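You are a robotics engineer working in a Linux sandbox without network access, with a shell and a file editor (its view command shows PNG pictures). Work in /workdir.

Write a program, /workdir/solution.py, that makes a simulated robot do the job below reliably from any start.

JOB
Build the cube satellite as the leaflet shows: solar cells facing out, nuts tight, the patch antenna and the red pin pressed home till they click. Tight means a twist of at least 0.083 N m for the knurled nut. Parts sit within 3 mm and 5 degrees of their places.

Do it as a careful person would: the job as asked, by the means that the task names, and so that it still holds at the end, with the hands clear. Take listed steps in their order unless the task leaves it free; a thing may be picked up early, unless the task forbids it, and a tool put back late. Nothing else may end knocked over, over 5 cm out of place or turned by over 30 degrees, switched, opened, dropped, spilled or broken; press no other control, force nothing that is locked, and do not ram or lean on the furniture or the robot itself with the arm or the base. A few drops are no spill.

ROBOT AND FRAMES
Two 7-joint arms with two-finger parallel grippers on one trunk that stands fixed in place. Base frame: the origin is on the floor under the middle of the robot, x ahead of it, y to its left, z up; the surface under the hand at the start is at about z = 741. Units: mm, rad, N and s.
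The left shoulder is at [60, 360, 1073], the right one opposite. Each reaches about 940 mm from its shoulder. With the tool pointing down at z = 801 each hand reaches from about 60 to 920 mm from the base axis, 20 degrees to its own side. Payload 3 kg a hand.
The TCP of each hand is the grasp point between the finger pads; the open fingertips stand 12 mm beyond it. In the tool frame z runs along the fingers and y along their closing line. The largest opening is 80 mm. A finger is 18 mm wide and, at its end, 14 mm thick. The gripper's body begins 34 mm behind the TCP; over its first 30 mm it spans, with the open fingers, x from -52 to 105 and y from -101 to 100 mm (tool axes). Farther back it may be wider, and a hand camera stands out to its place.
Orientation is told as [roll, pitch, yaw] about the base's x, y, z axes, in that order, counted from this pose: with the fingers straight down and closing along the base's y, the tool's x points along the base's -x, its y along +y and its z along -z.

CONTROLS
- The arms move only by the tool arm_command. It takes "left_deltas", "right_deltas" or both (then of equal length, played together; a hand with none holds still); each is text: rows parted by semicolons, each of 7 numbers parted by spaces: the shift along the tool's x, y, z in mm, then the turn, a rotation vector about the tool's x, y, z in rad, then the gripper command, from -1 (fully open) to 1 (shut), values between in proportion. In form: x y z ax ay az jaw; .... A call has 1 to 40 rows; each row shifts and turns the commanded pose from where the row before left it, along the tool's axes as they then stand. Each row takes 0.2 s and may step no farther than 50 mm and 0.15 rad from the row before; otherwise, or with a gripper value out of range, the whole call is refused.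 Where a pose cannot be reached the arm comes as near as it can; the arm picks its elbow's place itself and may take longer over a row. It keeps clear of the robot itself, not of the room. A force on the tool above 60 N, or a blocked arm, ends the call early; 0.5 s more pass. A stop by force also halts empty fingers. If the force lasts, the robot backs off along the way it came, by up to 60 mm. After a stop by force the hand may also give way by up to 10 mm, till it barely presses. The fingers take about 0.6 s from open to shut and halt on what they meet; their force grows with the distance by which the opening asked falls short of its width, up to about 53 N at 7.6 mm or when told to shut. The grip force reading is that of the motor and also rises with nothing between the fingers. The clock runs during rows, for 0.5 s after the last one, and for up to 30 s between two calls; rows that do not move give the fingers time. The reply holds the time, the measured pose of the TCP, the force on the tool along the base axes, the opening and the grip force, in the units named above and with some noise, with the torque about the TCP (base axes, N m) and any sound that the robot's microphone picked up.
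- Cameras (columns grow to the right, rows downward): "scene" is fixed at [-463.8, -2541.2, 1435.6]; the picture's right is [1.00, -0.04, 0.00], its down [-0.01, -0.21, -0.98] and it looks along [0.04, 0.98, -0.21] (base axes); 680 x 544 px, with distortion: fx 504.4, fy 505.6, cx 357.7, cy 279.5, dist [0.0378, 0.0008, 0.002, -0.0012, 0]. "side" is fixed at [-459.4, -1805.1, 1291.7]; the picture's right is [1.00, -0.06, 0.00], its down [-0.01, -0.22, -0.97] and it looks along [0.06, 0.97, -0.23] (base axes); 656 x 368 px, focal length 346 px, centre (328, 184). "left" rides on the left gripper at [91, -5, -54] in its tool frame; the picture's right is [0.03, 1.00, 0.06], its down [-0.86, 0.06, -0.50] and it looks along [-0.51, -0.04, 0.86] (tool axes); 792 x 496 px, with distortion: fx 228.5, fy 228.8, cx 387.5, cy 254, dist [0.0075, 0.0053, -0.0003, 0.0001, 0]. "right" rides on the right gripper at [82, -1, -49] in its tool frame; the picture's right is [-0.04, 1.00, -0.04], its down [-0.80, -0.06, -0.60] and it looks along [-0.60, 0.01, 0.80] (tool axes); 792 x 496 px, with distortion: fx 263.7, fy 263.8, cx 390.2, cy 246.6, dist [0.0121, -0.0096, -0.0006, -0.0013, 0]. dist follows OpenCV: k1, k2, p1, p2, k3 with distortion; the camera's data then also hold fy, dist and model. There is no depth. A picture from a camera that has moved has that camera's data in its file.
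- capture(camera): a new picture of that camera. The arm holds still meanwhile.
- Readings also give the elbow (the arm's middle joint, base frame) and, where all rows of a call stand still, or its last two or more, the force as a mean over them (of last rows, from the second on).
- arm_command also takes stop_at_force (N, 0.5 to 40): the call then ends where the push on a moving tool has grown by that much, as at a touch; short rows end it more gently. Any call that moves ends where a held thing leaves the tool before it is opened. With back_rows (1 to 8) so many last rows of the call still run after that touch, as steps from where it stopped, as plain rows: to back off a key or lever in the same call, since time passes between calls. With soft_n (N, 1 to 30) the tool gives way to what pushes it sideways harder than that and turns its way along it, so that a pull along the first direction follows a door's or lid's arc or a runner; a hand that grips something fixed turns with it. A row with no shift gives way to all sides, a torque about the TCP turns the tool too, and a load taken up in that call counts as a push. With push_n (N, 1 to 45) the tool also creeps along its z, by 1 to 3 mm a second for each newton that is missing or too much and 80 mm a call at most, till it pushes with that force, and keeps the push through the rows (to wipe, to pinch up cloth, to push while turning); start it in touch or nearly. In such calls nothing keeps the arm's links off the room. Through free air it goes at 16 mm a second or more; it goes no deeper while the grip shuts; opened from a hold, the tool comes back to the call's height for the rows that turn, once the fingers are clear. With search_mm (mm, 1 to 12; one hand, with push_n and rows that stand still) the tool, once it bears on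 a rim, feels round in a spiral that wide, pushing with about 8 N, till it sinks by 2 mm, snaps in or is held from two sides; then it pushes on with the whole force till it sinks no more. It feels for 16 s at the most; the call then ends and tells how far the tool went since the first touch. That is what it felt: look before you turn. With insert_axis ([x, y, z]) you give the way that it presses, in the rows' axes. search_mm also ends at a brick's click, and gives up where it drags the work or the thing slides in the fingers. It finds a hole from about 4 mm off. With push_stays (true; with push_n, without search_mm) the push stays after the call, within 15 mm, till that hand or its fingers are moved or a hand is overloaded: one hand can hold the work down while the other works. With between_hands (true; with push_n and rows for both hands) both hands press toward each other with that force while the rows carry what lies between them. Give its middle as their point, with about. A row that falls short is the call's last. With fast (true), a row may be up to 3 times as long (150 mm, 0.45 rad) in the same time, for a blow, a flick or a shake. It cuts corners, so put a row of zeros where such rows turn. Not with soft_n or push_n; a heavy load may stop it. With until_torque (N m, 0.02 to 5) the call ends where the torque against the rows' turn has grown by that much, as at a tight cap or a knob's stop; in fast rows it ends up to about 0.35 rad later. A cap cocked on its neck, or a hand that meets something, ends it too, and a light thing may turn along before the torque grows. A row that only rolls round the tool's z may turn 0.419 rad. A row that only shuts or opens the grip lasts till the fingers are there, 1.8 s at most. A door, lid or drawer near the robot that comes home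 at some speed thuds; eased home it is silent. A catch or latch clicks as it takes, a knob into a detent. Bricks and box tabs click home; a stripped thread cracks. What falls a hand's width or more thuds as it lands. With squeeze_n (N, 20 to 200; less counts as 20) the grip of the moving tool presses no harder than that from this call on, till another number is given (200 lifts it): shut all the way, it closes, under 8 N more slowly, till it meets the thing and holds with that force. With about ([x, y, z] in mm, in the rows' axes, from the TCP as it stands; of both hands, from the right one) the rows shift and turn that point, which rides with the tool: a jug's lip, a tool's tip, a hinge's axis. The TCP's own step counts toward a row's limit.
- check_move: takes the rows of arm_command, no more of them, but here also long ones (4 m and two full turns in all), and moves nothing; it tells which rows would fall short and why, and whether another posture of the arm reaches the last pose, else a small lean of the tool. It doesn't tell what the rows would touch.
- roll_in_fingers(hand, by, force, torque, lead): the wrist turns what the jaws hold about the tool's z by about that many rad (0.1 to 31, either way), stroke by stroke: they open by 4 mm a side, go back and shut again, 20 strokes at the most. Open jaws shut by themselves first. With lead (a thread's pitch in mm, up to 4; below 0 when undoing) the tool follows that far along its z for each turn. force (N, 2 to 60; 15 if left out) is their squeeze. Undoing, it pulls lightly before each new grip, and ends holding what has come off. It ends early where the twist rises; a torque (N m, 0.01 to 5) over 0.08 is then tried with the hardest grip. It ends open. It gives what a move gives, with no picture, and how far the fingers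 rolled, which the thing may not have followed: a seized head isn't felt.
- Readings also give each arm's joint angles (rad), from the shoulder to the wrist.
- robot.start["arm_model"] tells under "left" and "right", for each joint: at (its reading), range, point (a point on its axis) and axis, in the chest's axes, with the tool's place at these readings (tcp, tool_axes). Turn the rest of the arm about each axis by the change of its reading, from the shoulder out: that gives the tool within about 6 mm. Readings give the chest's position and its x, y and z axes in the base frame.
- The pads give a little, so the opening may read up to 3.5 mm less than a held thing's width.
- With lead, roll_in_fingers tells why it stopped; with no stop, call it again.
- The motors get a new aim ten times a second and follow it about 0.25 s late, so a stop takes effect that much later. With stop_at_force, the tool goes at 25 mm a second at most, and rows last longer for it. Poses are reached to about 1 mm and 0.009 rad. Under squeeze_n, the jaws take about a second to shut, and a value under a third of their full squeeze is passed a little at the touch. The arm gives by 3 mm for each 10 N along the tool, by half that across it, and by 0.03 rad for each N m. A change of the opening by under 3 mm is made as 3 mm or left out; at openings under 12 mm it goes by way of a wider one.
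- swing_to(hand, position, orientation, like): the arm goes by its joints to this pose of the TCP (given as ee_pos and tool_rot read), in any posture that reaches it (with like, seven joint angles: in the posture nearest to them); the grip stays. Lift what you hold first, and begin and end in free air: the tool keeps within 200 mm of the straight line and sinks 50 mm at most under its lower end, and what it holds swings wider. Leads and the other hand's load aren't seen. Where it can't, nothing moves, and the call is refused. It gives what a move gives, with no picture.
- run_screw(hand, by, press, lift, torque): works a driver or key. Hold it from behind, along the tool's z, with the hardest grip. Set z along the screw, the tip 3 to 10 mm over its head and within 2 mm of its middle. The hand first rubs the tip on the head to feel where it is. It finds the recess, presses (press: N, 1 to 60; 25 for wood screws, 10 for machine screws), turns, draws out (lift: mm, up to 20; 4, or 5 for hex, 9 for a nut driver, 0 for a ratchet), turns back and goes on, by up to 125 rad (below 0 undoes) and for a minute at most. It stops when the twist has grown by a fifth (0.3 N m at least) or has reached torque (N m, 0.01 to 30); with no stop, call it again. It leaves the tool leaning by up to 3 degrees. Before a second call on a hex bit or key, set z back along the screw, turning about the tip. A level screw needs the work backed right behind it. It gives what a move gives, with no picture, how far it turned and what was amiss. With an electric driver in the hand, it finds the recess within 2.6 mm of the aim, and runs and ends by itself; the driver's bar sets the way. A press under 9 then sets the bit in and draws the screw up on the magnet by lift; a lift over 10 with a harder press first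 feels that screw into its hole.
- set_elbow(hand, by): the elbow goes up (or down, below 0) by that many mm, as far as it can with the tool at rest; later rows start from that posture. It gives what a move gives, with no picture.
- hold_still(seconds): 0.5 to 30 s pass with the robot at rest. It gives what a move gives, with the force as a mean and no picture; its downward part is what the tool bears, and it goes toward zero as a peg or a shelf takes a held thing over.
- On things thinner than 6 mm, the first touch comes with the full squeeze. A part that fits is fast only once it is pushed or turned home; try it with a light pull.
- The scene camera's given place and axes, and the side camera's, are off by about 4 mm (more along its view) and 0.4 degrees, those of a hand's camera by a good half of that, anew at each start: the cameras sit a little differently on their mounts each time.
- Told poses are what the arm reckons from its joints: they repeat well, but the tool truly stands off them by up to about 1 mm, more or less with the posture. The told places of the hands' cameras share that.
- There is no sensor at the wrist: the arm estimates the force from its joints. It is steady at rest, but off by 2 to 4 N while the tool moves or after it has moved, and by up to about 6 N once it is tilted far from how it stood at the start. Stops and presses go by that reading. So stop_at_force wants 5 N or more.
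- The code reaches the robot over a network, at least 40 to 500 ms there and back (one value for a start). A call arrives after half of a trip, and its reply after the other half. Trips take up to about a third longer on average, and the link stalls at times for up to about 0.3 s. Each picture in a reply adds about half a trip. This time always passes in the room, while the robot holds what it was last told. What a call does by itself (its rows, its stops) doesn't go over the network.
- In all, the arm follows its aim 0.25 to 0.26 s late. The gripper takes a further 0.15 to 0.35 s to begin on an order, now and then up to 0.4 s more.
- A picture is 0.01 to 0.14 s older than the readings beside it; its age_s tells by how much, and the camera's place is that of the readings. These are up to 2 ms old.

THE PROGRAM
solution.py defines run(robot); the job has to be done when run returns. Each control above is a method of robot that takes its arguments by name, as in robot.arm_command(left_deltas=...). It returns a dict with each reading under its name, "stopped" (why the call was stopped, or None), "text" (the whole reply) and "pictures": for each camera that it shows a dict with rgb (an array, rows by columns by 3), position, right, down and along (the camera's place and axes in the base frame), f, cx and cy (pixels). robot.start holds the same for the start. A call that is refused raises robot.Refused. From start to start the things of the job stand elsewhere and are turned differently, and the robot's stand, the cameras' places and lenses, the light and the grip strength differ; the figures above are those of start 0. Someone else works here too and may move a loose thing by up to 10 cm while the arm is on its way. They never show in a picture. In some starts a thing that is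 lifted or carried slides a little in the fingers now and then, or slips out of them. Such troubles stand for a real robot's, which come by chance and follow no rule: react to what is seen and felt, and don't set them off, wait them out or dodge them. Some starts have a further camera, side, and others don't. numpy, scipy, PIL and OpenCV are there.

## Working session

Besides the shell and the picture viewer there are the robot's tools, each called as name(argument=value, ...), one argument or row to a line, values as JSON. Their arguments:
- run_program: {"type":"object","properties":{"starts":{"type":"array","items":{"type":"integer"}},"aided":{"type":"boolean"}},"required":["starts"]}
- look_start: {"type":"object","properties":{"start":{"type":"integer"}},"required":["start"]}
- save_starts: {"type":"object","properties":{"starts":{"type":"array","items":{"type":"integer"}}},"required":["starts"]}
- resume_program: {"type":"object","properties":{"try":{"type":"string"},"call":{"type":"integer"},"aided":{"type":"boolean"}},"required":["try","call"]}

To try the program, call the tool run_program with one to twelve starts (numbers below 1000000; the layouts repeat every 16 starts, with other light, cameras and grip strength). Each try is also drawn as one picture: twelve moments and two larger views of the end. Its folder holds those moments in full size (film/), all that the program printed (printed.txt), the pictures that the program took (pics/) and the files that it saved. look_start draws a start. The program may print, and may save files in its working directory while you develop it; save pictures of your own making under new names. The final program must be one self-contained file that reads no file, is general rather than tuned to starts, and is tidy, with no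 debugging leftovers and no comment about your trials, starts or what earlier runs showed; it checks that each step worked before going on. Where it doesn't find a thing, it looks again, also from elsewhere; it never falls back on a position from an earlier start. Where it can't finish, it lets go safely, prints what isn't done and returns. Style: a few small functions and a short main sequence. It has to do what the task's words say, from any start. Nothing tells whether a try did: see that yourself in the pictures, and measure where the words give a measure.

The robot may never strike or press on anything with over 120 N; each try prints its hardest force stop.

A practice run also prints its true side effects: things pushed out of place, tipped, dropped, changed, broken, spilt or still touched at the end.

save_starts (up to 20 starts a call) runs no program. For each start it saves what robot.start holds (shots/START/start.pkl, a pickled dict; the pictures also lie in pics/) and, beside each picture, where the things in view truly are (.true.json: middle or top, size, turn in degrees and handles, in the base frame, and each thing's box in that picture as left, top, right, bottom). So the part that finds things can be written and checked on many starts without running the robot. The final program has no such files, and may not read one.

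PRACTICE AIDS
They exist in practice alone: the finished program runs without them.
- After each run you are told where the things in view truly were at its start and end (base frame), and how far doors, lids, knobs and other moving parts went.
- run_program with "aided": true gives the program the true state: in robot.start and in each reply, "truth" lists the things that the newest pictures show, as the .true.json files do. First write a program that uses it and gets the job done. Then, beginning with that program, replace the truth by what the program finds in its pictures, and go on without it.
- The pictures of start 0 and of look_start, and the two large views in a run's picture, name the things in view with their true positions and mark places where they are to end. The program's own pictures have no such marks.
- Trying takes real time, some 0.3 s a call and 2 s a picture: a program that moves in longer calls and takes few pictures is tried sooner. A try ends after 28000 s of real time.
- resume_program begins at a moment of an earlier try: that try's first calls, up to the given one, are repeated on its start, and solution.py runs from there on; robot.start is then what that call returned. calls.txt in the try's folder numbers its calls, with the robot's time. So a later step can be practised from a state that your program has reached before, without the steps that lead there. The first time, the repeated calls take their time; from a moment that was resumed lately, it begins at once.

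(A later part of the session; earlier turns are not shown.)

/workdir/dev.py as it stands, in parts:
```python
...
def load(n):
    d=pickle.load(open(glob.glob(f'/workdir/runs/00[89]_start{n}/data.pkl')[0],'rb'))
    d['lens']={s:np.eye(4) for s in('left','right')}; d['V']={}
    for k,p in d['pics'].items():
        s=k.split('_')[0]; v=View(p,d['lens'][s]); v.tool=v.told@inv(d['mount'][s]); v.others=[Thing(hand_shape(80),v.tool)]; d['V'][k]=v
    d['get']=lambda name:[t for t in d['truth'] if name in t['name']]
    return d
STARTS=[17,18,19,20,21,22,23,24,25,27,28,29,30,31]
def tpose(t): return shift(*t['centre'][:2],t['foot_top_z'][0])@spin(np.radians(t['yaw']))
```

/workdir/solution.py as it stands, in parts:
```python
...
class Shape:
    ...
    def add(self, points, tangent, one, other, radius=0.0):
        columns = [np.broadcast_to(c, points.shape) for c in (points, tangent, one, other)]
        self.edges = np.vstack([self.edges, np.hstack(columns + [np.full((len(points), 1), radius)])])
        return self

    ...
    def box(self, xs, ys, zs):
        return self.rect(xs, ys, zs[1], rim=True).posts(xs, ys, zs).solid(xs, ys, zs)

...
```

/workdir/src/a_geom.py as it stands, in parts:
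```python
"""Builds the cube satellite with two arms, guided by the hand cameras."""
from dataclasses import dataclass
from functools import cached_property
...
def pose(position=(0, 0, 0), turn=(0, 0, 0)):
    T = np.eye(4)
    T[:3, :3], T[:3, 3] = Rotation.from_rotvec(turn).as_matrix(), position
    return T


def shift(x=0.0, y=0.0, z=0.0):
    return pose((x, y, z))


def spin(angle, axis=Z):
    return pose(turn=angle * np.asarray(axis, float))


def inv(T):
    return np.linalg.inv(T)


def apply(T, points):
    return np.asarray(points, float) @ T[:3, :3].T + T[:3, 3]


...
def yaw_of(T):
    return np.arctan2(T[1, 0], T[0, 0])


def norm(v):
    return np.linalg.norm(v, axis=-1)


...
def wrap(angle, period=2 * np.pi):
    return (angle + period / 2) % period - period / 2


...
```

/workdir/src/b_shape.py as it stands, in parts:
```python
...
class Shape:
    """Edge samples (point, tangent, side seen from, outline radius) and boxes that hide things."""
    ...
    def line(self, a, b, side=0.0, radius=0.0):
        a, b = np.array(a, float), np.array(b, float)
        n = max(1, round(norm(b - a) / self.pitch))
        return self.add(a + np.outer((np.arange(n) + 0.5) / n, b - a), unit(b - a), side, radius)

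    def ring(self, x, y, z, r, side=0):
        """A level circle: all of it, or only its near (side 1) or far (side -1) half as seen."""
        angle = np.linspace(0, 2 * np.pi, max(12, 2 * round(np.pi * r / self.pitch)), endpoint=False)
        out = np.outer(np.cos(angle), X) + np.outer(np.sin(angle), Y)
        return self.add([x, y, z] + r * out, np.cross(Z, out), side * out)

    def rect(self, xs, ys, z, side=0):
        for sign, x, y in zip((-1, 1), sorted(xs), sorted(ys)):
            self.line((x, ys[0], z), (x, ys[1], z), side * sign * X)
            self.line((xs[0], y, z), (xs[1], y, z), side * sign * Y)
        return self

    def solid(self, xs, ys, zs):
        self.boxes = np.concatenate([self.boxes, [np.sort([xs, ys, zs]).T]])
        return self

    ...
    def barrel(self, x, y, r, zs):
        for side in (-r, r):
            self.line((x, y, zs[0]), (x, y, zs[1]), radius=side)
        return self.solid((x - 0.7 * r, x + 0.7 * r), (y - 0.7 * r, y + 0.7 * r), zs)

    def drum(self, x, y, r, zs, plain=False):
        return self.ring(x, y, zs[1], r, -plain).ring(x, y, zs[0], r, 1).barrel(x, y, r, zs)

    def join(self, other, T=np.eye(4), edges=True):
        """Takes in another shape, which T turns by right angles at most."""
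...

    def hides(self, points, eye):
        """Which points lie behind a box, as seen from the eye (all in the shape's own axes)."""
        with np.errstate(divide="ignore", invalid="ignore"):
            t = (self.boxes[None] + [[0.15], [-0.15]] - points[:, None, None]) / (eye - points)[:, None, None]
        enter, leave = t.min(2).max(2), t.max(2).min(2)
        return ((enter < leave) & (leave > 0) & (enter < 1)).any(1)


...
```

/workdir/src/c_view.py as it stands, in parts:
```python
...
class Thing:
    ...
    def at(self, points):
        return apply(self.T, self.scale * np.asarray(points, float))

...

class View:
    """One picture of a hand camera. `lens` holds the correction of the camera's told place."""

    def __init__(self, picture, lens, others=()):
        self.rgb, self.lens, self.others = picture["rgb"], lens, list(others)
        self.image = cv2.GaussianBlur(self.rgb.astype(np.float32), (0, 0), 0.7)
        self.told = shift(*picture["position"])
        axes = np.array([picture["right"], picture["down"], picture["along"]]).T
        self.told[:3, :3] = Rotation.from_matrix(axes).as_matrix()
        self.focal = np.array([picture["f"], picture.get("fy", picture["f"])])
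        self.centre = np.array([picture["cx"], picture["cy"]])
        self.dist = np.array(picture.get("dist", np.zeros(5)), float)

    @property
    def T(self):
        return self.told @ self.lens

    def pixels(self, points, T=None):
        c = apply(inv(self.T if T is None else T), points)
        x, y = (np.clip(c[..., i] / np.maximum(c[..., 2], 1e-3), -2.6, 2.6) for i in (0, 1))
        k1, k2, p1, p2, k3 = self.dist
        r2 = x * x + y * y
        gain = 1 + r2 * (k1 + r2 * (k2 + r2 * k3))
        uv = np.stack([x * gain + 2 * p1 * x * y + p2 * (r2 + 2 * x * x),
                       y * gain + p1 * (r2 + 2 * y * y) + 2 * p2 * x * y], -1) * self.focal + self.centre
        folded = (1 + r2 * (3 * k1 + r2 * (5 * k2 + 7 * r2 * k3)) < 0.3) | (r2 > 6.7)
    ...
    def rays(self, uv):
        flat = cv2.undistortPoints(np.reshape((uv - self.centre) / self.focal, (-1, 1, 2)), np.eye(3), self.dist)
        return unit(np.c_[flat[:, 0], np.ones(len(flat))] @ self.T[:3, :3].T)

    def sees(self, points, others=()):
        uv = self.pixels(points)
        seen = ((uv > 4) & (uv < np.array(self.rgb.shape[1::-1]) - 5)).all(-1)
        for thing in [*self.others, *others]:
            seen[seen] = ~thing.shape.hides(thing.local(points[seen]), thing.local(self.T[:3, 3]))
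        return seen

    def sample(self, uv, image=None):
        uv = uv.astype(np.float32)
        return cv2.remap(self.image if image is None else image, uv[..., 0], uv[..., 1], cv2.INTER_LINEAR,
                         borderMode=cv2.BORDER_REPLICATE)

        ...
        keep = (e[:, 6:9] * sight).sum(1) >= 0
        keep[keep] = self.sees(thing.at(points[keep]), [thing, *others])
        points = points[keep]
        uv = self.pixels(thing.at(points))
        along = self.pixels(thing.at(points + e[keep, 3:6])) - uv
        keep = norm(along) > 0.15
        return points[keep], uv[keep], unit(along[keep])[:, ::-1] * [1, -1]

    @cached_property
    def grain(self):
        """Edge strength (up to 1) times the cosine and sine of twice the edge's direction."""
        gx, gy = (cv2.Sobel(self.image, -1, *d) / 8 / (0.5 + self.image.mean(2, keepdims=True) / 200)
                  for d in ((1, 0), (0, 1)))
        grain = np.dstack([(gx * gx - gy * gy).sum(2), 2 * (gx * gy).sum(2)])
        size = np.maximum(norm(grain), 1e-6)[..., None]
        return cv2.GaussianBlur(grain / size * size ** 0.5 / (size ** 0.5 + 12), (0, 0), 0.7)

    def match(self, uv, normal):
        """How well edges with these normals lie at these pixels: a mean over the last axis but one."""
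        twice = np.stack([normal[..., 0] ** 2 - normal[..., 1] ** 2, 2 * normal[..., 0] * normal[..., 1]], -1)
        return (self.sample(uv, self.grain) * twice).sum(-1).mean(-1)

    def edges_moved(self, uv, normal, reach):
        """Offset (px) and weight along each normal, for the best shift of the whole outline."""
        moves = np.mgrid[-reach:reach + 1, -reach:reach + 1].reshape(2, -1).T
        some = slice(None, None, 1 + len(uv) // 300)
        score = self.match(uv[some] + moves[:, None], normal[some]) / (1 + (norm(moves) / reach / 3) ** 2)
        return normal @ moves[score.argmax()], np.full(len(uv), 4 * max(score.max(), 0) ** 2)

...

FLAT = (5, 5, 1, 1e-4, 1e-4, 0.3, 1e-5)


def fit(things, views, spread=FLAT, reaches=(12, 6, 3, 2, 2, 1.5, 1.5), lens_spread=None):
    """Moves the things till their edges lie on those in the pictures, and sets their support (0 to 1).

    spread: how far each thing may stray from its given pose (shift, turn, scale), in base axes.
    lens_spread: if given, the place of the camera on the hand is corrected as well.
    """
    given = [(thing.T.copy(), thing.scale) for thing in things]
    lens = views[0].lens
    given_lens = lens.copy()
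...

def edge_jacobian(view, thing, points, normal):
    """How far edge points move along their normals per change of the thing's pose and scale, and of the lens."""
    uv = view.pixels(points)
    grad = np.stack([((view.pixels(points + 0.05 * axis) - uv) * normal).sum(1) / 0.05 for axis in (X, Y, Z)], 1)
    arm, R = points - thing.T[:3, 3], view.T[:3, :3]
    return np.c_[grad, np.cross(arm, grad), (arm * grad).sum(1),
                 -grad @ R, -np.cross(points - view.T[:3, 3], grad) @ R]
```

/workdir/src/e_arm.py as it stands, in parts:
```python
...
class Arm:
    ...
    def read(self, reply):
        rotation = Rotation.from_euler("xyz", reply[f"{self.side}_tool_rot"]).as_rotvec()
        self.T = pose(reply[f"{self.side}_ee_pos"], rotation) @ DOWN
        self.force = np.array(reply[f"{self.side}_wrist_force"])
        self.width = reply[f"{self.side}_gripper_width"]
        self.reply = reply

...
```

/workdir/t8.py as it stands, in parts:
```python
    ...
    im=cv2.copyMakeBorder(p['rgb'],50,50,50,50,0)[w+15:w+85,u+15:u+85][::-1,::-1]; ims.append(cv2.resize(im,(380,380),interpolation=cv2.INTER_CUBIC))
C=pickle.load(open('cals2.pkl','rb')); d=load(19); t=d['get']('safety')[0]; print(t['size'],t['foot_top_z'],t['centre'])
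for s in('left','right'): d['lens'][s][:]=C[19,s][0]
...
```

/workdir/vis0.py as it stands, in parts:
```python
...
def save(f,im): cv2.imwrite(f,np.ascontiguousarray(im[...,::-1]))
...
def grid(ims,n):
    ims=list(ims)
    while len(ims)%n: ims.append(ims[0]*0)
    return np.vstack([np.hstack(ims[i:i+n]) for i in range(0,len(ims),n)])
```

View /workdir/v/t.png

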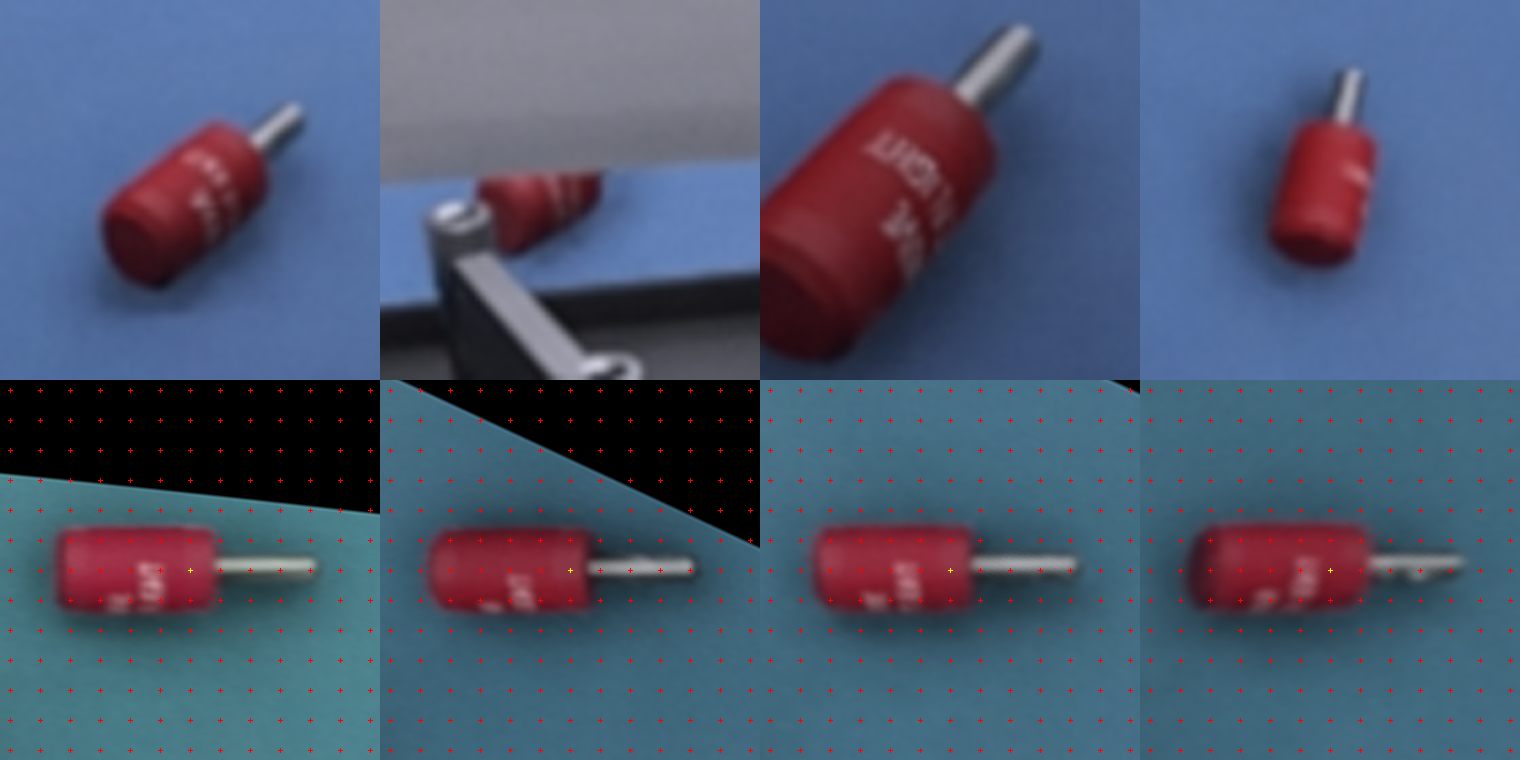

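```bash
cd /workdir && cat > src/d_parts.py <<'E'


# ---------------------------------------------------------------- the kit at its nominal size, each part as it lies

RODS = np.array([(-33, 30), (33, 34), (-33, -30), (33, -26)], float)
ROD_TIP, RAIL_TOP = 128.0, 120.7
QUARTERS = [spin(k * np.pi / 2) for k in range(4)]


def frame_shape():
    frame = Shape(3).box((-64.4, 64.4), (-64.4, 64.4), (0, 6.8)).rect((-50, 50), (-50, 50), 16.1)
    frame.solid((-50, 50), (-50, 50), (6.8, 16.1)).join(Shape(1.5).box((-23.7, 23.7), (37.3, 42.2), (16.1, 20.3), True))
    rail = Shape(1).solid((42, 50), (42, 50), (16.1, RAIL_TOP - 8))
    for span in (41.4, 44.6), (44.6, 49.8):
        rail.rect(span, span, RAIL_TOP).solid(span, span, (16.1, RAIL_TOP))
    for quarter, (x, y) in zip(QUARTERS, RODS):
        frame.join(rail, quarter).join(Shape(1.5).drum(x, y, 4.25, (16.1, 20.3), True))
        frame.barrel(x, y, 1.8, (20.3, ROD_TIP - 3)).solid((x - 1, x + 1), (y - 1, y + 1), (ROD_TIP - 3, ROD_TIP))
    return frame


def plate_shape(half, notch, top):
    side = Shape(2).line((half, -notch, top), (half, notch, top)).solid((0, half), (-notch, notch), (top - 1.8, top))
    for y in (-notch, notch):
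        side.line((notch, y, top), (half, y, top))
    plate = Shape(1.2)
    for quarter in QUARTERS:
        plate.join(side, quarter)
    return plate


def board_shape(header):
    board = plate_shape(44, 40, 1.8).join(Shape(2).box((-24, 24), (37.4, 42.6), (1.8, header)))
    for x, y in RODS:
        board.ring(x, y, 2, 4.9).ring(x, y, 2, 2.2)
    return board


def battery_shape():
    cells = Shape(2).barrel(-9.3, 11.3, 9.3, (-30, 30)).barrel(9.3, 11.3, 9.3, (-30, 30))
    return board_shape(29.4).join(cells, spin(np.pi / 2, X)).solid((-18, 18), (-30, 30), (1.8, 11))


def chip_shape(header, half, top, plain):
    return board_shape(header).join(Shape(2).box((-half, half), (-half, half), (1.8, top), plain))


def deck_shape():
    deck = plate_shape(50, 41, 29.7).join(Shape(2).drum(0, 0, 20.4, (29.7, 42.5))).box((-3, 3), (-3, 3), (42.5, 49))
    deck.drum(0, -36, 5.4, (29.7, 35.4)).ring(0, -36, 35.4, 3.3)
    for x, y in RODS:
        deck.ring(x, y, 29.7, 2.15).join(Shape(2).barrel(x, y, 5, (0, 27.7)))
    return deck


def spacer_shape():
    spacer = Shape(1.5).solid((-3, 3), (-26, 26), (0, 23))
    for side in (-1, 1):
        spacer.ring(0, 30 * side, 27.8, 5).ring(0, 30 * side, 27.3, 2.4).line((3 * side, -24, 23), (3 * side, 24, 23))
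        spacer.solid((-4, 4), (26 * side, 34 * side), (0, 27))
    return spacer


def panel_shape():
    flat = Shape(2).rect((-44, 44), (0, 94), 0).solid((-44, 44), (0, 94), (-0.8, 0.8))
    for side in (-1, 1):
        flat.line((36 * side, 15, 1), (36 * side, 79, 1), Z).line((-28, 47 + 40 * side, 1), (28, 47 + 40 * side, 1), Z)
    return Shape().join(flat, spin(np.pi / 2, X))


def rack_shape():
    rack = Shape(3).box((-50, 50), (-90, 90), (0, 4), True).solid((-30, 30), (-62, 85), (4, 24))
    return rack.line((-30, -62, 24), (30, -62, 24)).join(Shape(1.5).drum(0, -75, 8.8, (4, 24)).ring(0, -75, 24, 2.8))


def nut_shape():
    return Shape(1).ring(0, 0, 17, 7.5).ring(0, 0, 17, 2.1).solid((-5.5, 5.5), (-5.5, 5.5), (0, 17))


def patch_shape():
    return Shape(1.5).box((-12.5, 12.5), (-12.5, 12.5), (0, 11.8)).rect((-9, 9), (-9, 9), 12)


def pin_shape():
    upright = Shape(1).barrel(0, 0, 2.5, (5, 20)).barrel(0, 0, 7, (-20.5, 2.5))
    return Shape().join(upright.ring(0, 0, -21.6, 6.5).ring(0, 0, 3.6, 6.5), shift(z=7) @ spin(np.pi / 2, Y))


def above(value, limit):
    """A soft value > limit."""
    return np.clip(0.5 + (value / (limit + 1e-3) - 1) / 0.2, 0, 1)


def gold(r, g, b):
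    return above(r, 1.35 * b) * above(g, 1.2 * b) * above(g, 0.55 * r)


def red(r, g, b):
    return above(r, 1.7 * g) * above(r, 1.4 * b)


def green(r, g, b):
    return above(g, 1.2 * r) * above(g, 0.98 * b)


def blue(r, g, b):
    return above(b, 1.3 * r) * above(b, 1.1 * g)


def grey(r, g, b):
    return above(np.minimum(np.minimum(r, g), b) + 5, 0.75 * np.maximum(np.maximum(r, g), b))


def white(r, g, b):
    return grey(r, g, b) * above(g, 85)


def spots(xs, ys):
    return np.array([(x, y) for x in xs for y in ys], float)


@dataclass(eq=False)
class Kind:
    """level: height of the outline to look for. turns: how often in a turn that outline repeats, and the part itself.

    spots: places at that level which have the colour. grips: (x, y, height of the fingertips, yaw, width).
    """
    name: str
    count: int
    shape: Shape
    level: float
    turns: tuple
    colour: callable
    spots: np.ndarray
    grips: list


ACROSS = np.pi / 2
ROUND = np.arange(12) * np.pi / 12
CORNERS = np.vstack([spots((-39, -26, 26, 39), (-18, 18)), spots((-18, 18), (-39, -26, 26, 39))])
FRAME = Kind("frame", 1, frame_shape(), 11, (4, 1), grey, spots(range(-56, 57, 14), range(-56, 57, 14)),
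             [(-29, 0, 108, 0, 64), (29, 4, 108, 0, 64)])
RACK = Kind("rack", 1, rack_shape(), 3, (1, 1), white, spots((-44, -22, 22, 44), (-84, -72)),
            [(0, -75, 9, yaw, 17.6) for yaw in ROUND])
BATTERY = Kind("battery board", 1, battery_shape(), 2, (4, 1), green, CORNERS,
               [(0, 0, 4.5, ACROSS, 38), (0, 40, 22.5, 0, 5.2)])
COMPUTER = Kind("computer board", 1, chip_shape(29.4, 17, 17, True), 2, (4, 1), blue, CORNERS,
                [(0, 0, 5, ACROSS, 34), (0, 40, 19.5, 0, 5.2)])
RADIO = Kind("radio board", 1, chip_shape(12, 18.6, 15.6, False), 2, (4, 1), red, CORNERS,
             [(0, 0, 5, ACROSS, 37.2)])
DECK = Kind("antenna deck", 1, deck_shape(), 30, (4, 1), gold, CORNERS, [(0, 0, 32.5, yaw, 40.8) for yaw in ROUND[3:10]])
SPACER = Kind("spacer bar", 4, spacer_shape(), 25, (2, 2), white, spots([0], range(-20, 21, 5)), [(0, 0, 10, ACROSS, 6)])
PANEL = Kind("solar panel", 4, panel_shape(), 94, (2, 1), green, spots(range(-40, 41, 8), [0]), [(0, 0, 81, 0, 2)])
NUT = Kind("knurled nut", 4, nut_shape(), 17, (36, 36), gold, spots((-3, 3), (-3, 3)), [(0, 0, 10.5, yaw, 16) for yaw in ROUND])
PATCH = Kind("patch antenna", 1, patch_shape(), 12, (4, 4), white, spots((-9, 0, 9), (-9, 0, 9)),
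             [(0, 0, 3, yaw, 25) for yaw in (0, ACROSS)])
PIN = Kind("red pin", 1, pin_shape(), 7, (1, 1), red, spots((-18, -12, -6, 0), (-3, 3)), [(-12, 0, 1.5, 0, 14)])
E
cat > src/f_find.py <<'E'


# ---------------------------------------------------------------- finding things in views from above

CELL = 2.0
GRID = np.stack(np.meshgrid(np.arange(420, 1060, CELL), np.arange(-680, 680, CELL), [0.0], indexing="ij"), -1)[:, :, 0]


def cells(points):
    """The grid's indices under the points."""
    index = np.rint((points[..., :2] - GRID[0, 0, :2]) / CELL).astype(int)
    return tuple(np.moveaxis(np.clip(index, 0, np.array(GRID.shape[:2]) - 1), -1, 0))


def from_above(view, z):
    """The picture laid on the grid at that height, and how well it shows each cell."""
    uv = view.pixels(GRID + z * Z)
    sight = view.T[:3, 3] - GRID - z * Z
    weight = view.sample(uv, view.clear) * np.maximum(sight[..., 2], 0) ** 3 / norm(sight) ** 5
    return view.sample(uv), (1e5 * weight).astype(np.float32)


def stencil(kind, yaw, scale):
    """The kind's edges and coloured spots from above, to be laid over a grain and a colour map."""
    edges = kind.shape.edges
    edges = edges[(abs(edges[:, 2] - kind.level) < 7.5) & (abs(edges[:, 5]) < 0.7)]
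    points = edges[:, :3] + edges[:, 9:] * np.cross(edges[:, 3:6], Z)
    half = int(scale * norm(points[:, :2]).max() / CELL) + 3
    image = np.zeros((2 * half + 1, 2 * half + 1, 3), np.float32)
    copies = kind.turns[0] // kind.turns[1]
    for k in range(copies):
        R = spin(yaw + 2 * np.pi * k / kind.turns[0])[:2, :2]
        twice = 2 * np.arctan2(*(edges[:, 3:5] @ R.T).T) + np.pi
        for places, values in ((points[:, :2], np.c_[np.cos(twice), np.sin(twice), 0 * twice]), (kind.spots, Z)):
            index = np.rint(scale * places @ R.T / CELL).astype(int) + half
            np.add.at(image, tuple(index.T), values / len(places) / copies)
    return cv2.GaussianBlur(image, (0, 0), 0.5)


def likely_poses(kind, views, floor, scale, number):
    """The poses on the floor, with their scores, in which the kind's outline and colour match best."""
    total, weights = 0, 1e-3
    for view in views:
        image, weight = from_above(view, floor + scale * kind.level)
        total = total + weight[..., None] * np.dstack([grain_of(image), kind.colour(*cv2.split(image))])
        weights = weights + weight[..., None]
    maps = cv2.split((total / weights).astype(np.float32))
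    period = 2 * np.pi / kind.turns[0]
    yaws = np.linspace(0, period, int(period * norm(kind.shape.edges[:, :2]).mean() / 3) + 1, endpoint=False)
    scores = []
    for yaw in yaws:
        a, b, colour = (cv2.filter2D(m, -1, s) for m, s in zip(maps, cv2.split(stencil(kind, yaw, scale))))
        scores.append((a + b) * np.minimum(colour, 0.7))
    score, best = np.max(scores, 0), np.argmax(scores, 0)
    peaks = np.argwhere((score == ndimage.maximum_filter(score, 15)) & (score > 0.4 * score.max()) & (score > 0.005))
    found = [(score[i, j], pose(GRID[i, j] + floor * Z, yaws[best[i, j]] * Z)) for i, j in peaks]
    return sorted(found, key=lambda one: -one[0])[:number]
E
python3 - <<'E'
s=open('src/c_view.py').read()
a=s.index('    @cached_property\n    def grain'); b=s.index('    def match')
s=s[:a]+'''    @cached_property
    def grain(self):
        return grain_of(self.image)

    @cached_property
    def clear(self):
        """1 where the hand and its load are not in the way."""
        uv = np.dstack(np.meshgrid(*(np.arange(1.5, size, 4) for size in self.rgb.shape[1::-1])))
        seen = self.sees(self.T[:3, 3] + 300 * self.rays(uv)).reshape(uv.shape[:2])
        return cv2.resize(ndimage.binary_erosion(seen).astype(np.float32), self.rgb.shape[1::-1])

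'''+s[b:]
s=s.replace('''class View:''','''def grain_of(image):
    """Edge strength (up to 1) times the cosine and sine of twice the direction across the edge."""
    gx, gy = (cv2.Sobel(image, -1, *d) / 8 / (0.5 + image.mean(2, keepdims=True) / 200) for d in ((1, 0), (0, 1)))
    grain = np.dstack([(gx * gx - gy * gy).sum(2), 2 * (gx * gy).sum(2)])
    size = np.maximum(norm(grain), 1e-6)[..., None]
    return cv2.GaussianBlur(grain / size * size ** 0.5 / (size ** 0.5 + 12), (0, 0), 0.7)


class View:''')
open('src/c_view.py','w').write(s)
E
cat > t9.py <<'E'
from dev import *
import time
K={'frame':FRAME,'battery':BATTERY,'computer':COMPUTER,'radio':RADIO,'deck':DECK,'spacer':SPACER,'nut':NUT,'patch':PATCH,'safety':PIN,'rack':RACK}
ims=[]
for n in STARTS:
    d=load(n); V=[v for k,v in d['V'].items() if k.split('_')[1] in('start','side','mid')]
    t=d['get']('frame')[0]; z=t['foot_top_z'][0]; s=t['size'][0]/130; t0=time.time(); row=[]
    im=sum(a*w[...,None]**3 for a,w in[from_above(v,z+8) for v in V])/(1e-6+sum(from_above(v,z+8)[1]**3 for v in V))[...,None]; im=im.astype(np.uint8)
    for name,k in K.items():
        tr=[tpose(t) for t in d['get'](name)]
        if name=='rack': tr=[tpose(min(d['get']('solar'),key=lambda t:t['centre'][0]))@shift(0,31*s,0)]
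        f=likely_poses(k,V,z+(0 if k in(FRAME,RACK,PIN) else 4),s,k.count+1)
        row.append(name[:3]+':'+','.join('%d%s'%(1000*sc,'*' if any(norm(T[:2,3]-t[:2,3])<6 for t in tr) else '') for sc,T in f))
        for sc,T in f[:k.count]:
            e=k.shape.edges; e=e[abs(e[:,2]-k.level)<7.5]; im[cells(apply(T,e[:,:3]*s))]=(255,255,0)
    print(n,' '.join(row),'%.0fs'%(time.time()-t0)); ims.append(im[::-1,::-1][30:,40:-40])
save('v/t.png',grid(ims,3))
E
python3 t9.py
```

```text
17 fra:201*,162 bat:198* com:228* rad:233* dec:226* spa:305*,302*,296*,281*,223 nut:322,321*,315*,314*,202 pat:364,168 saf:212,205 rac:255*,224 11s
18 fra:193,173 bat:200* com:211* rad:86* dec:243* spa:327*,320*,319*,314*,213 nut:384*,382*,380*,340* pat:371,169 saf:297,123 rac:265*,209 11s
19 fra:195*,119 bat:177* com:192*,91 rad:148* dec:258* spa:298*,297*,279*,279*,218 nut:338*,333*,321*,315*,178 pat:336*,176 saf:200*,176 rac:249*,189 12s
20 fra:195*,146 bat:168* com:220* rad:222* dec:242* spa:304*,296*,295*,275*,223 nut:331*,323*,310,307* pat:353,170 saf:260,207 rac:245*,197 11s
21 fra:199*,151 bat:117* com:227* rad:223* dec:214* spa:313*,310*,308*,306*,242 nut:367,352*,348*,332*,154 pat:353,177 saf:283,209 rac:281*,192 11s
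22 fra:183*,127 bat:151* com:194* rad:226* dec:230* spa:323*,294*,291*,289*,210 nut:370,354*,345*,330*,181 pat:353,182 saf:235,193 rac:273*,199 11s
23 fra:218*,133 bat:237* com:209* rad:235* dec:237* spa:345*,334*,321*,321*,225 nut:391,387*,356*,347*,175 pat:364 saf:291,198 rac:264*,200 11s
24 fra:168*,111 bat:163* com:232* rad:226* dec:248* spa:299*,293*,272*,268*,204 nut:374,350*,346*,343*,151 pat:369,184 saf:251,196 rac:219*,183 12s
25 fra:229*,125 bat:183* com:237* rad:190* dec:225* spa:333*,320*,308*,303*,230 nut:371*,365*,359*,340*,177 pat:370*,165 saf:229*,201 rac:252*,207 12s
27 fra:197*,138 bat:243* com:186* rad:242* dec:242* spa:320*,311*,297*,291*,214 nut:384,383*,382*,380*,178 pat:360,170 saf:307,203 rac:279*,210 11s
28 fra:215*,150 bat:204* com:235* rad:133* dec:227*,94 spa:315*,311*,307*,293*,228 nut:364*,358*,349*,341,168 pat:370,179 saf:306,191 rac:283*,222 12s
29 fra:213*,127 bat:119 com:222*,91 rad:162* dec:255* spa:318*,315*,313*,305*,209 nut:380*,378,369*,343* pat:376,186 saf:280,211 rac:292*,160 11s
30 fra:162*,149 bat:191* com:221* rad:208* dec:220* spa:330*,320*,315*,293*,229 nut:384,381*,375*,356* pat:347,156 saf:192,191 rac:269*,192 12s
31 fra:207*,125 bat:126* com:105*,95 rad:124* dec:261* spa:274*,264*,262*,209,208 nut:279*,275*,270*,225,184 pat:328,206 saf:272,186 rac:264*,190 11s
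```

```bash
cd /workdir && python3 - <<'E'
import cv2,numpy as np
im=cv2.imread('v/t.png'); h,w=im.shape[0]//5,im.shape[1]//3
t=lambda i:im[i//3*h:(i//3+1)*h,i%3*w:(i%3+1)*w]
cv2.imwrite('v/t2.png',cv2.resize(np.vstack([np.hstack([t(1),t(11)]),np.hstack([t(12),t(13)])]),None,fx=1.3,fy=1.3))
E
```

```text
(no output)
```

View /workdir/v/t2.png

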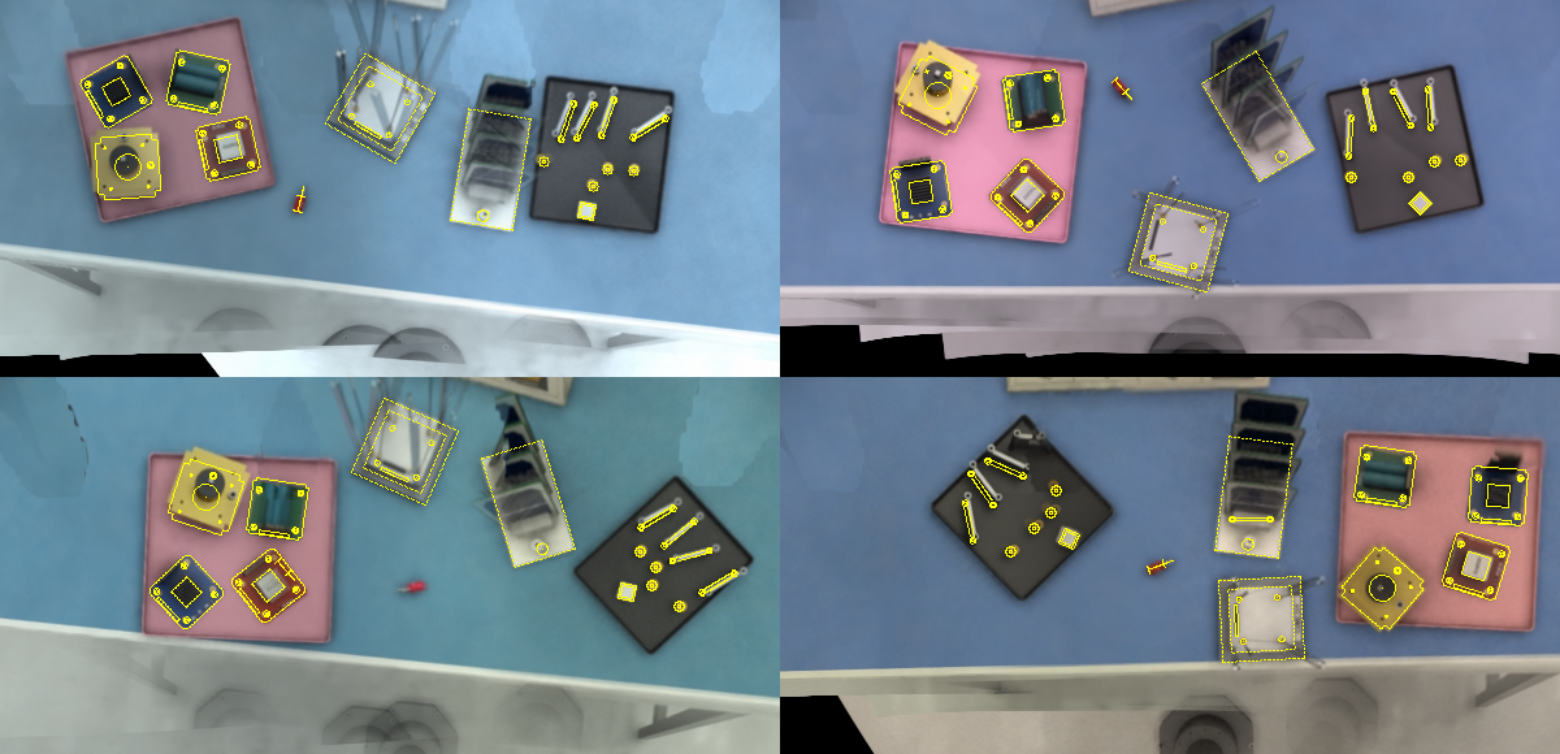

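```bash
cd /workdir && python3 - <<'E'
s=open('src/c_view.py').read()
s=s.replace('''@dataclass
class Thing:
    shape: Shape
    T: np.ndarray
    scale: float = 1.0
    support: float = 0.0
''','''@dataclass(eq=False)
class Thing:
    shape: Shape
    T: np.ndarray
    scale: float = 1.0
    kind: object = None
    support: float = 0.0
''')
s=s.replace('''def fit(things, views, spread=FLAT, reaches=(12, 6, 3, 2, 2, 1.5, 1.5), lens_spread=None):''','''def fit(things, views, spread=FLAT, reaches=(12, 6, 3, 2, 2, 1.5, 1.5), lens_spread=None):''')
a=s.index('FLAT = ('); b=s.index('def edge_jacobian')
s=s[:a]+'''FLAT = (5, 5, 0.3, 1e-4, 1e-4, 0.3, 1e-5)
NEAR, FAR = (3, 3, 2, 2, 1.5, 1.5), (12, 5, 3, 3, 2, 2, 1.5, 1.5)


def fit(thing, views, spread=FLAT, reaches=FAR, others=(), axes=np.eye(3), lens_spread=(1e-6, 1e-6)):
    """A copy of the thing, moved till its edges lie on those in the pictures, with the share that does as support.

    spread: how far it may stray from its given pose (shift and turn in these axes, scale).
    reaches: how far edges are looked for in each round (px). lens_spread: the same as spread, for the camera's place.
    """
    lens = views[0].lens
    given, given_lens = thing, lens.copy()
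    sigma = np.r_[spread, np.repeat(lens_spread, 3)]
    state = np.zeros(13)
    for reach in reaches:
        H, g, agree = np.diag(sigma ** -2.0), -state / sigma ** 2, [np.zeros(5)]
        for view in views:
            points, uv, normal = view.outline(thing, others)
            if len(points) < 3:
                continue
            offset, worth = (view.edges_moved if reach > 4 else view.edges_near)(uv, normal, reach)
            J = edge_jacobian(view, thing, thing.at(points), normal)
            J[:, :6] = J[:, :6] @ np.kron(np.eye(2), axes)
            weight = worth / (1 + (offset / (0.3 * reach)) ** 2) ** 2 / (0.4 + len(points) / 100)
            H += J.T @ (J * weight[:, None])
            g += J.T @ (weight * offset)
            agree.append(worth * (abs(offset) < 0.8))
        state += np.linalg.solve(H, g)
        T = pose(given.T[:3, 3] + axes @ state[:3], axes @ state[3:6]) @ shift(*-given.T[:3, 3]) @ given.T
        thing = replace(given, T=T, scale=given.scale * (1 + state[6]), support=np.concatenate(agree).mean())
        lens[:] = given_lens @ pose(state[7:10], state[10:])
    return thing


'''+s[b:]
s=s.replace("return normal @ moves[score.argmax()], np.full(len(uv), 4 * max(score.max(), 0) ** 2)","offset = normal @ moves[score.argmax()]\n        return offset, 4 * max(score.max(), 0) ** 2 * (1 + (offset / (0.3 * reach)) ** 2) ** 2")
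# simpler: robust weight lives in edges_near
s=s.replace("offset = normal @ moves[score.argmax()]\n        return offset, 4 * max(score.max(), 0) ** 2 * (1 + (offset / (0.3 * reach)) ** 2) ** 2","return normal @ moves[score.argmax()], np.full(len(uv), 4 * max(score.max(), 0) ** 2)")
s=s.replace("weight = worth / (1 + (offset / (0.3 * reach)) ** 2) ** 2 / (0.4","weight = worth / (1 + (reach <= 4) * (offset / (0.3 * reach)) ** 2) ** 2 / (0.4")
open('src/c_view.py','w').write(s)
s=open('src/a_geom.py').read().replace('import dataclass','import dataclass, replace'); open('src/a_geom.py','w').write(s)
s=open('src/d_parts.py').read()
s=s.replace("25, (2, 2), white,","25, (2, 2), grey,").replace("grey, spots(range(-56, 57, 14), range(-56, 57, 14)),\n             [","grey, 1.46 * CORNERS, [")
open('src/d_parts.py','w').write(s)
s=open('src/f_find.py').read()
s=s.replace("def likely_poses(kind, views, floor, scale, number):","def likely_poses(kind, views, floor, scale, number, allowed=True):")
s=s.replace("scores.append((a + b) * np.minimum(colour, 0.7))","scores.append((a + b) * np.minimum(colour, 0.7) * allowed)").replace("maximum_filter(score, 15)","maximum_filter(score, 5)")
s+='''

def best_views(views, point, number=3):
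    def merit(view):
        sight = view.T[:3, 3] - point
        return view.sees(point + 25 * np.array([X, Y, -X, -Y, 0 * Z])).mean() * sight[2] ** 3 / norm(sight) ** 5
    return sorted(views, key=merit)[-number:]


def colour_share(thing, views, others=()):
    """How many of the thing's spots show its colour, in the view that shows most."""
    kind = thing.kind
    points = thing.at(np.c_[kind.spots, np.full(len(kind.spots), kind.level)])
    shares = [kind.colour(*view.sample(view.pixels(points)[None])[0].T)[view.sees(points, others)] for view in views]
    return max(share.sum() / max(len(share), 1) for share in shares)


def footprint(things, margin):
    mask = np.zeros(GRID.shape[:2], np.uint8)
    for thing in things:
        corners = cells(thing.at(thing.shape.corners))
        cv2.fillConvexPoly(mask, cv2.convexHull(np.int32(corners).T[:, ::-1].copy()), 1)
    return distance_to(mask) <= margin


def distance_to(mask):
    return CELL * cv2.distanceTransform((mask == 0).astype(np.uint8), cv2.DIST_L2, 5)


def bare_mat(views, table):
    """The cells in which the table's blue mat is seen, and the cells of the whole mat."""
    seen, weights = 0, 1e-3
    for view in views:
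        image, weight = from_above(view, table)
        light = image.sum(2) + 1
        hue = image / light[..., None]
        bluish = (weight > 0.1 * weight.max()) & (hue[..., 2] > 1.15 * hue[..., 0])
        if bluish.sum() > 2000:
            mat = np.median(hue[bluish], 0)
            alike = (norm(hue - mat) < 0.5 * norm(mat - 1 / 3)) & (light > 0.55 * np.median(light[bluish]))
            seen, weights = seen + weight * alike, weights + weight
    bare = ndimage.binary_opening(seen / weights > 0.2, iterations=2)
    labels, _ = ndimage.label(bare)
    outline = np.argwhere(bare & (np.bincount(labels.ravel())[labels] > 3000))
    whole = cv2.fillConvexPoly(np.zeros(bare.shape, np.uint8), cv2.convexHull(np.int32(outline[:, ::-1])), 1) > 0
    return bare & whole, whole
'''
open('src/f_find.py','w').write(s)
s=open('src/b_shape.py').read()
s=s.replace('''    def hides(''','''    @property
    def corners(self):
        return self.boxes[:, np.indices((2, 2, 2)).reshape(3, -1).T, [0, 1, 2]].reshape(-1, 3)

    def hides(''')
open('src/b_shape.py','w').write(s)
E
cat > src/g_bench.py <<'E'


# ---------------------------------------------------------------- what is known of the table and the things on it

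SEEN = 0.4
LOOSE_KINDS = (RACK, DECK, RADIO, BATTERY, COMPUTER, PATCH, NUT, SPACER, PIN)


class Bench:
    def __init__(self):
        self.frame, self.loose, self.used = None, [], []
        self.bare = self.mat = self.ground = None

    @property
    def table(self):
        return self.frame.T[2, 3]

    @property
    def scale(self):
        return self.frame.scale

    def things(self, *without):
        return [thing for thing in (self.frame, *self.loose) if thing not in without]

    def all_of(self, kind):
        return [thing for thing in self.loose if thing.kind is kind]

    def find_frame(self, views):
        """Finds the empty frame, whose size and foot give the kit's scale and the table's height."""
        poses = [found for z in range(729, 754, 6) for found in likely_poses(FRAME, views, z, 0.96, 2)]
        tries = []
        for _, T in sorted(poses, key=lambda one: -one[0])[:4]:
            near = best_views(views, T[:3, 3])
            for scale in (0.92, 0.96, 1.0):
                tries.append(fit(Thing(frame_shape(), T, scale, FRAME), near, (5, 5, 5, 1e-4, 1e-4, 0.1, 0.02)))
        best = max(tries, key=lambda thing: thing.support)
        near = best_views(views, best.T[:3, 3])
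        tries = [fit(replace(best, T=best.T @ turn), near, (5, 5, 5, 1e-4, 1e-4, 0.1, 0.02)) for turn in QUARTERS]
        self.frame = max(tries, key=lambda thing: thing.support)
        return self.frame.support > SEEN

    def map_ground(self, views):
        """Heights of what is no part of the kit: the trays with their rims, and the leaflet that leans at the back."""
        self.bare, self.mat = bare_mat(views, self.table)
        inside = distance_to(self.bare | ~self.mat)
        trays = (distance_to(inside > 68) < 100) & (inside > 0)
        leaflet = distance_to(self.bare | (GRID[..., 0] < 935))
        self.ground = np.maximum(trays * np.where(inside < 9, 11, 4), np.minimum(2.1 * leaflet, 260))

    def floor_under(self, thing):
        around = footprint([thing], 10) & ~footprint([thing], 3)
        return self.table + 4 * (self.bare[around].mean() < 0.3)

    def find(self, kind, views):
        """Adds the things of the kind that the views show and that are not known yet."""
        missing = kind.count - len(self.all_of(kind)) - self.used.count(kind)
        if missing <= 0:
            return
        allowed = self.mat & ~footprint(self.things(), 2)
        tries = []
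        for _, T in likely_poses(kind, views, self.table + 2, self.scale, 2 * missing + 2, allowed):
            thing = Thing(kind.shape, T, self.scale, kind)
            T[2, 3] = self.floor_under(thing)
            near = best_views(views, T[:3, 3])
            for k in range(kind.turns[0] // kind.turns[1]):
                turned = replace(thing, T=T @ spin(2 * np.pi * k / kind.turns[0]))
                tries.append(fit(turned, near, reaches=FAR[1:], others=self.things()))
        for thing in sorted(tries, key=lambda one: -one.support):
            taken = footprint(self.things(), 2)[cells(thing.T[:3, 3])]
            if missing and not taken and thing.support > SEEN and colour_share(thing, views) > 0.4:
                self.loose.append(thing)
                missing -= 1
E
cat > t9.py <<'E'
from dev import *
import time
K={'battery':BATTERY,'computer':COMPUTER,'radio':RADIO,'deck':DECK,'spacer':SPACER,'nut':NUT,'patch':PATCH,'safety':PIN,'rack':RACK}
C=pickle.load(open('cals2.pkl','rb'))
def one(n):
    cv2.setNumThreads(1)
    d=load(n); t=d['get']('frame')[0]; t0=time.time(); b=Bench()
    b.find_frame([d['V'][k] for k in('left_start','left_side','left_mid')]); e=inv(tpose(t))@b.frame.T
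    row=['F %.2f %s %.0f ds%.1f'%(b.frame.support,e[:3,3].round(0),np.degrees(yaw_of(e)),b.scale*130-t['size'][0])]; t1=time.time()
    for s in('left','right'): d['lens'][s][:]=C[n,s][0]
    b.frame.T=(C[n,'left'][1]+C[n,'right'][1])/2; b.frame.scale=s=(C[n,'left'][2]+C[n,'right'][2])/2
    V=[v for k,v in d['V'].items() if k.split('_')[1] in('start','side','mid')]
    b.map_ground(V)
    for k in LOOSE_KINDS: b.find(k,V)
    im=sum(a*w[...,None]**3 for a,w in[from_above(v,b.table) for v in V])/(1e-6+sum(from_above(v,b.table)[1]**3 for v in V))[...,None]; im=im.astype(np.uint8)
    im[b.bare]=(0,0,120); im[b.ground==11]=(0,255,0); im[b.ground>11,0]=255; im[~b.mat]//=2
    for name,k in K.items():
        tr=[tpose(t) for t in d['get'](name)]
        if name=='rack': tr=[tpose(min(d['get']('solar'),key=lambda t:t['centre'][0]))@shift(0,31*s,-5)]
        o=[]
        for th in b.all_of(k):
            e=[inv(T)@th.T for T in tr if norm(T[:2,3]-th.T[:2,3])<12]
            bad=e and(norm(e[0][:3,3])>2.6 or abs(wrap(yaw_of(e[0]),2*np.pi/k.turns[1]))>.1)
            o.append('%d%s'%(100*th.support,'?' if not e else '!%s%.0f'%(e[0][:3,3].round(0),np.degrees(yaw_of(e[0]))) if bad else ''))
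            e=k.shape.edges; e=e[abs(e[:,2]-k.level)<7.5]; im[cells(th.at(e[:,:3]))]=(255,255,0)
        row.append(name[:3]+':'+','.join(o)+(' MISSING' if len(o)<k.count else ''))
    print(n,' '.join(row),'%.0f+%.0fs'%(t1-t0,time.time()-t1),flush=True); return im[::-1,::-1][:,40:-40]
from multiprocessing import Pool
ims=Pool(2).map(one,[int(a) for a in sys.argv[1:]] or STARTS,1)
save('v/t.png',grid(ims,3))
E
export OMP_NUM_THREADS=1 OPENBLAS_NUM_THREADS=1; python3 t9.py
```

```text
17 F 0.69 [-0.  1.  6.] -0 ds-0.8 bat:66 com:68 rad:65 dec:66 spa:88,88,85,84 nut:94,94?,94,92 pat:57? saf:65? rac:65 8+15s
18 F 0.78 [ 0.  1. -0.] 0 ds-0.0 bat:69 com:70 rad:68 dec:64 spa:83,83,81,79 nut:92,91,91,91 pat:61? saf:66? rac:47 8+18s
19 F 0.62 [4. 0. 2.] 0 ds-0.3 bat:58 com:65 rad:59 dec:79 spa:82,81,78,71 nut:84,82,82,77 pat:56 saf:64 rac:55 8+16s
20 F 0.82 [ 0. -2.  2.] 1 ds-0.8 bat:65 com:65 rad:67 dec:65 spa:67,64,63,47 nut:92,90,88,87? pat:52? saf:57? rac:45 8+15s
21 F 0.62 [2. 2. 3.] -0 ds0.4 bat:62 com:65 rad:63 dec:58 spa:88,87,87,86 nut:95?,95,95,94 pat:57? saf:83? rac:67 8+15s
22 F 0.77 [-0.  2. -3.] 0 ds0.3 bat:79 com:73 rad:76 dec:73 spa:79,79,77,77 nut:88,88,88,87? pat:49? saf:62? rac:62 8+14s
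23 F 0.79 [ 0. -0.  3.] -0 ds-0.8 bat:70 com:62 rad:61 dec:59 spa:90,90,89,89 nut:95,95?,95,95 pat:62? saf:70? rac:69 7+16s
24 F 0.66 [ 2. -1. -4.] 0 ds0.5 bat:60 com:65 rad:61 dec:63 spa:89,86,85,84 nut:95,95,94,94? pat:56? saf:70? rac:57 8+16s
25 F 0.63 [ 1. -0.  1.] 0 ds0.5 bat:51 com:57 rad:51 dec:56 spa:71,69,68,64 nut:75,70,70,69 pat:44 saf:71 rac:56 8+15s
27 F 0.80 [2. 1. 1.] 0 ds-0.1 bat:76 com:77 rad:70 dec:73 spa:77,76,75,72 nut:85,77?,75,73 pat:41? saf:84? rac:54 7+14s
28 F 0.63 [1. 1. 2.] 0 ds0.7 bat:63 com:62 rad:64 dec:61 spa:80,75,70,68 nut:94,92,89,85? pat:52? saf:66? rac:48 8+15s
29 F 0.57 [-4. -2. -0.] 1 ds0.1 bat:63 com:75 rad:66 dec:73 spa:84,83,81,78 nut:94,93,92,89? pat:52? saf:78? rac:64 7+15s
30 F 0.75 [-4. -3.  1.] 0 ds-0.6 bat:66 com:77 rad:73 dec:75 spa:75,75,74,71 nut:80,78?,76,75 pat:58? saf:77? rac:66 7+16s
31 F 0.71 [ 2. -2.  1.] 0 ds0.5 bat:70 com:74 rad:71 dec:76 spa:85,83,75,65![0. 4. 0.]179 nut:91,91,85?,82 pat:60? saf:71? rac:61 7+18s
```

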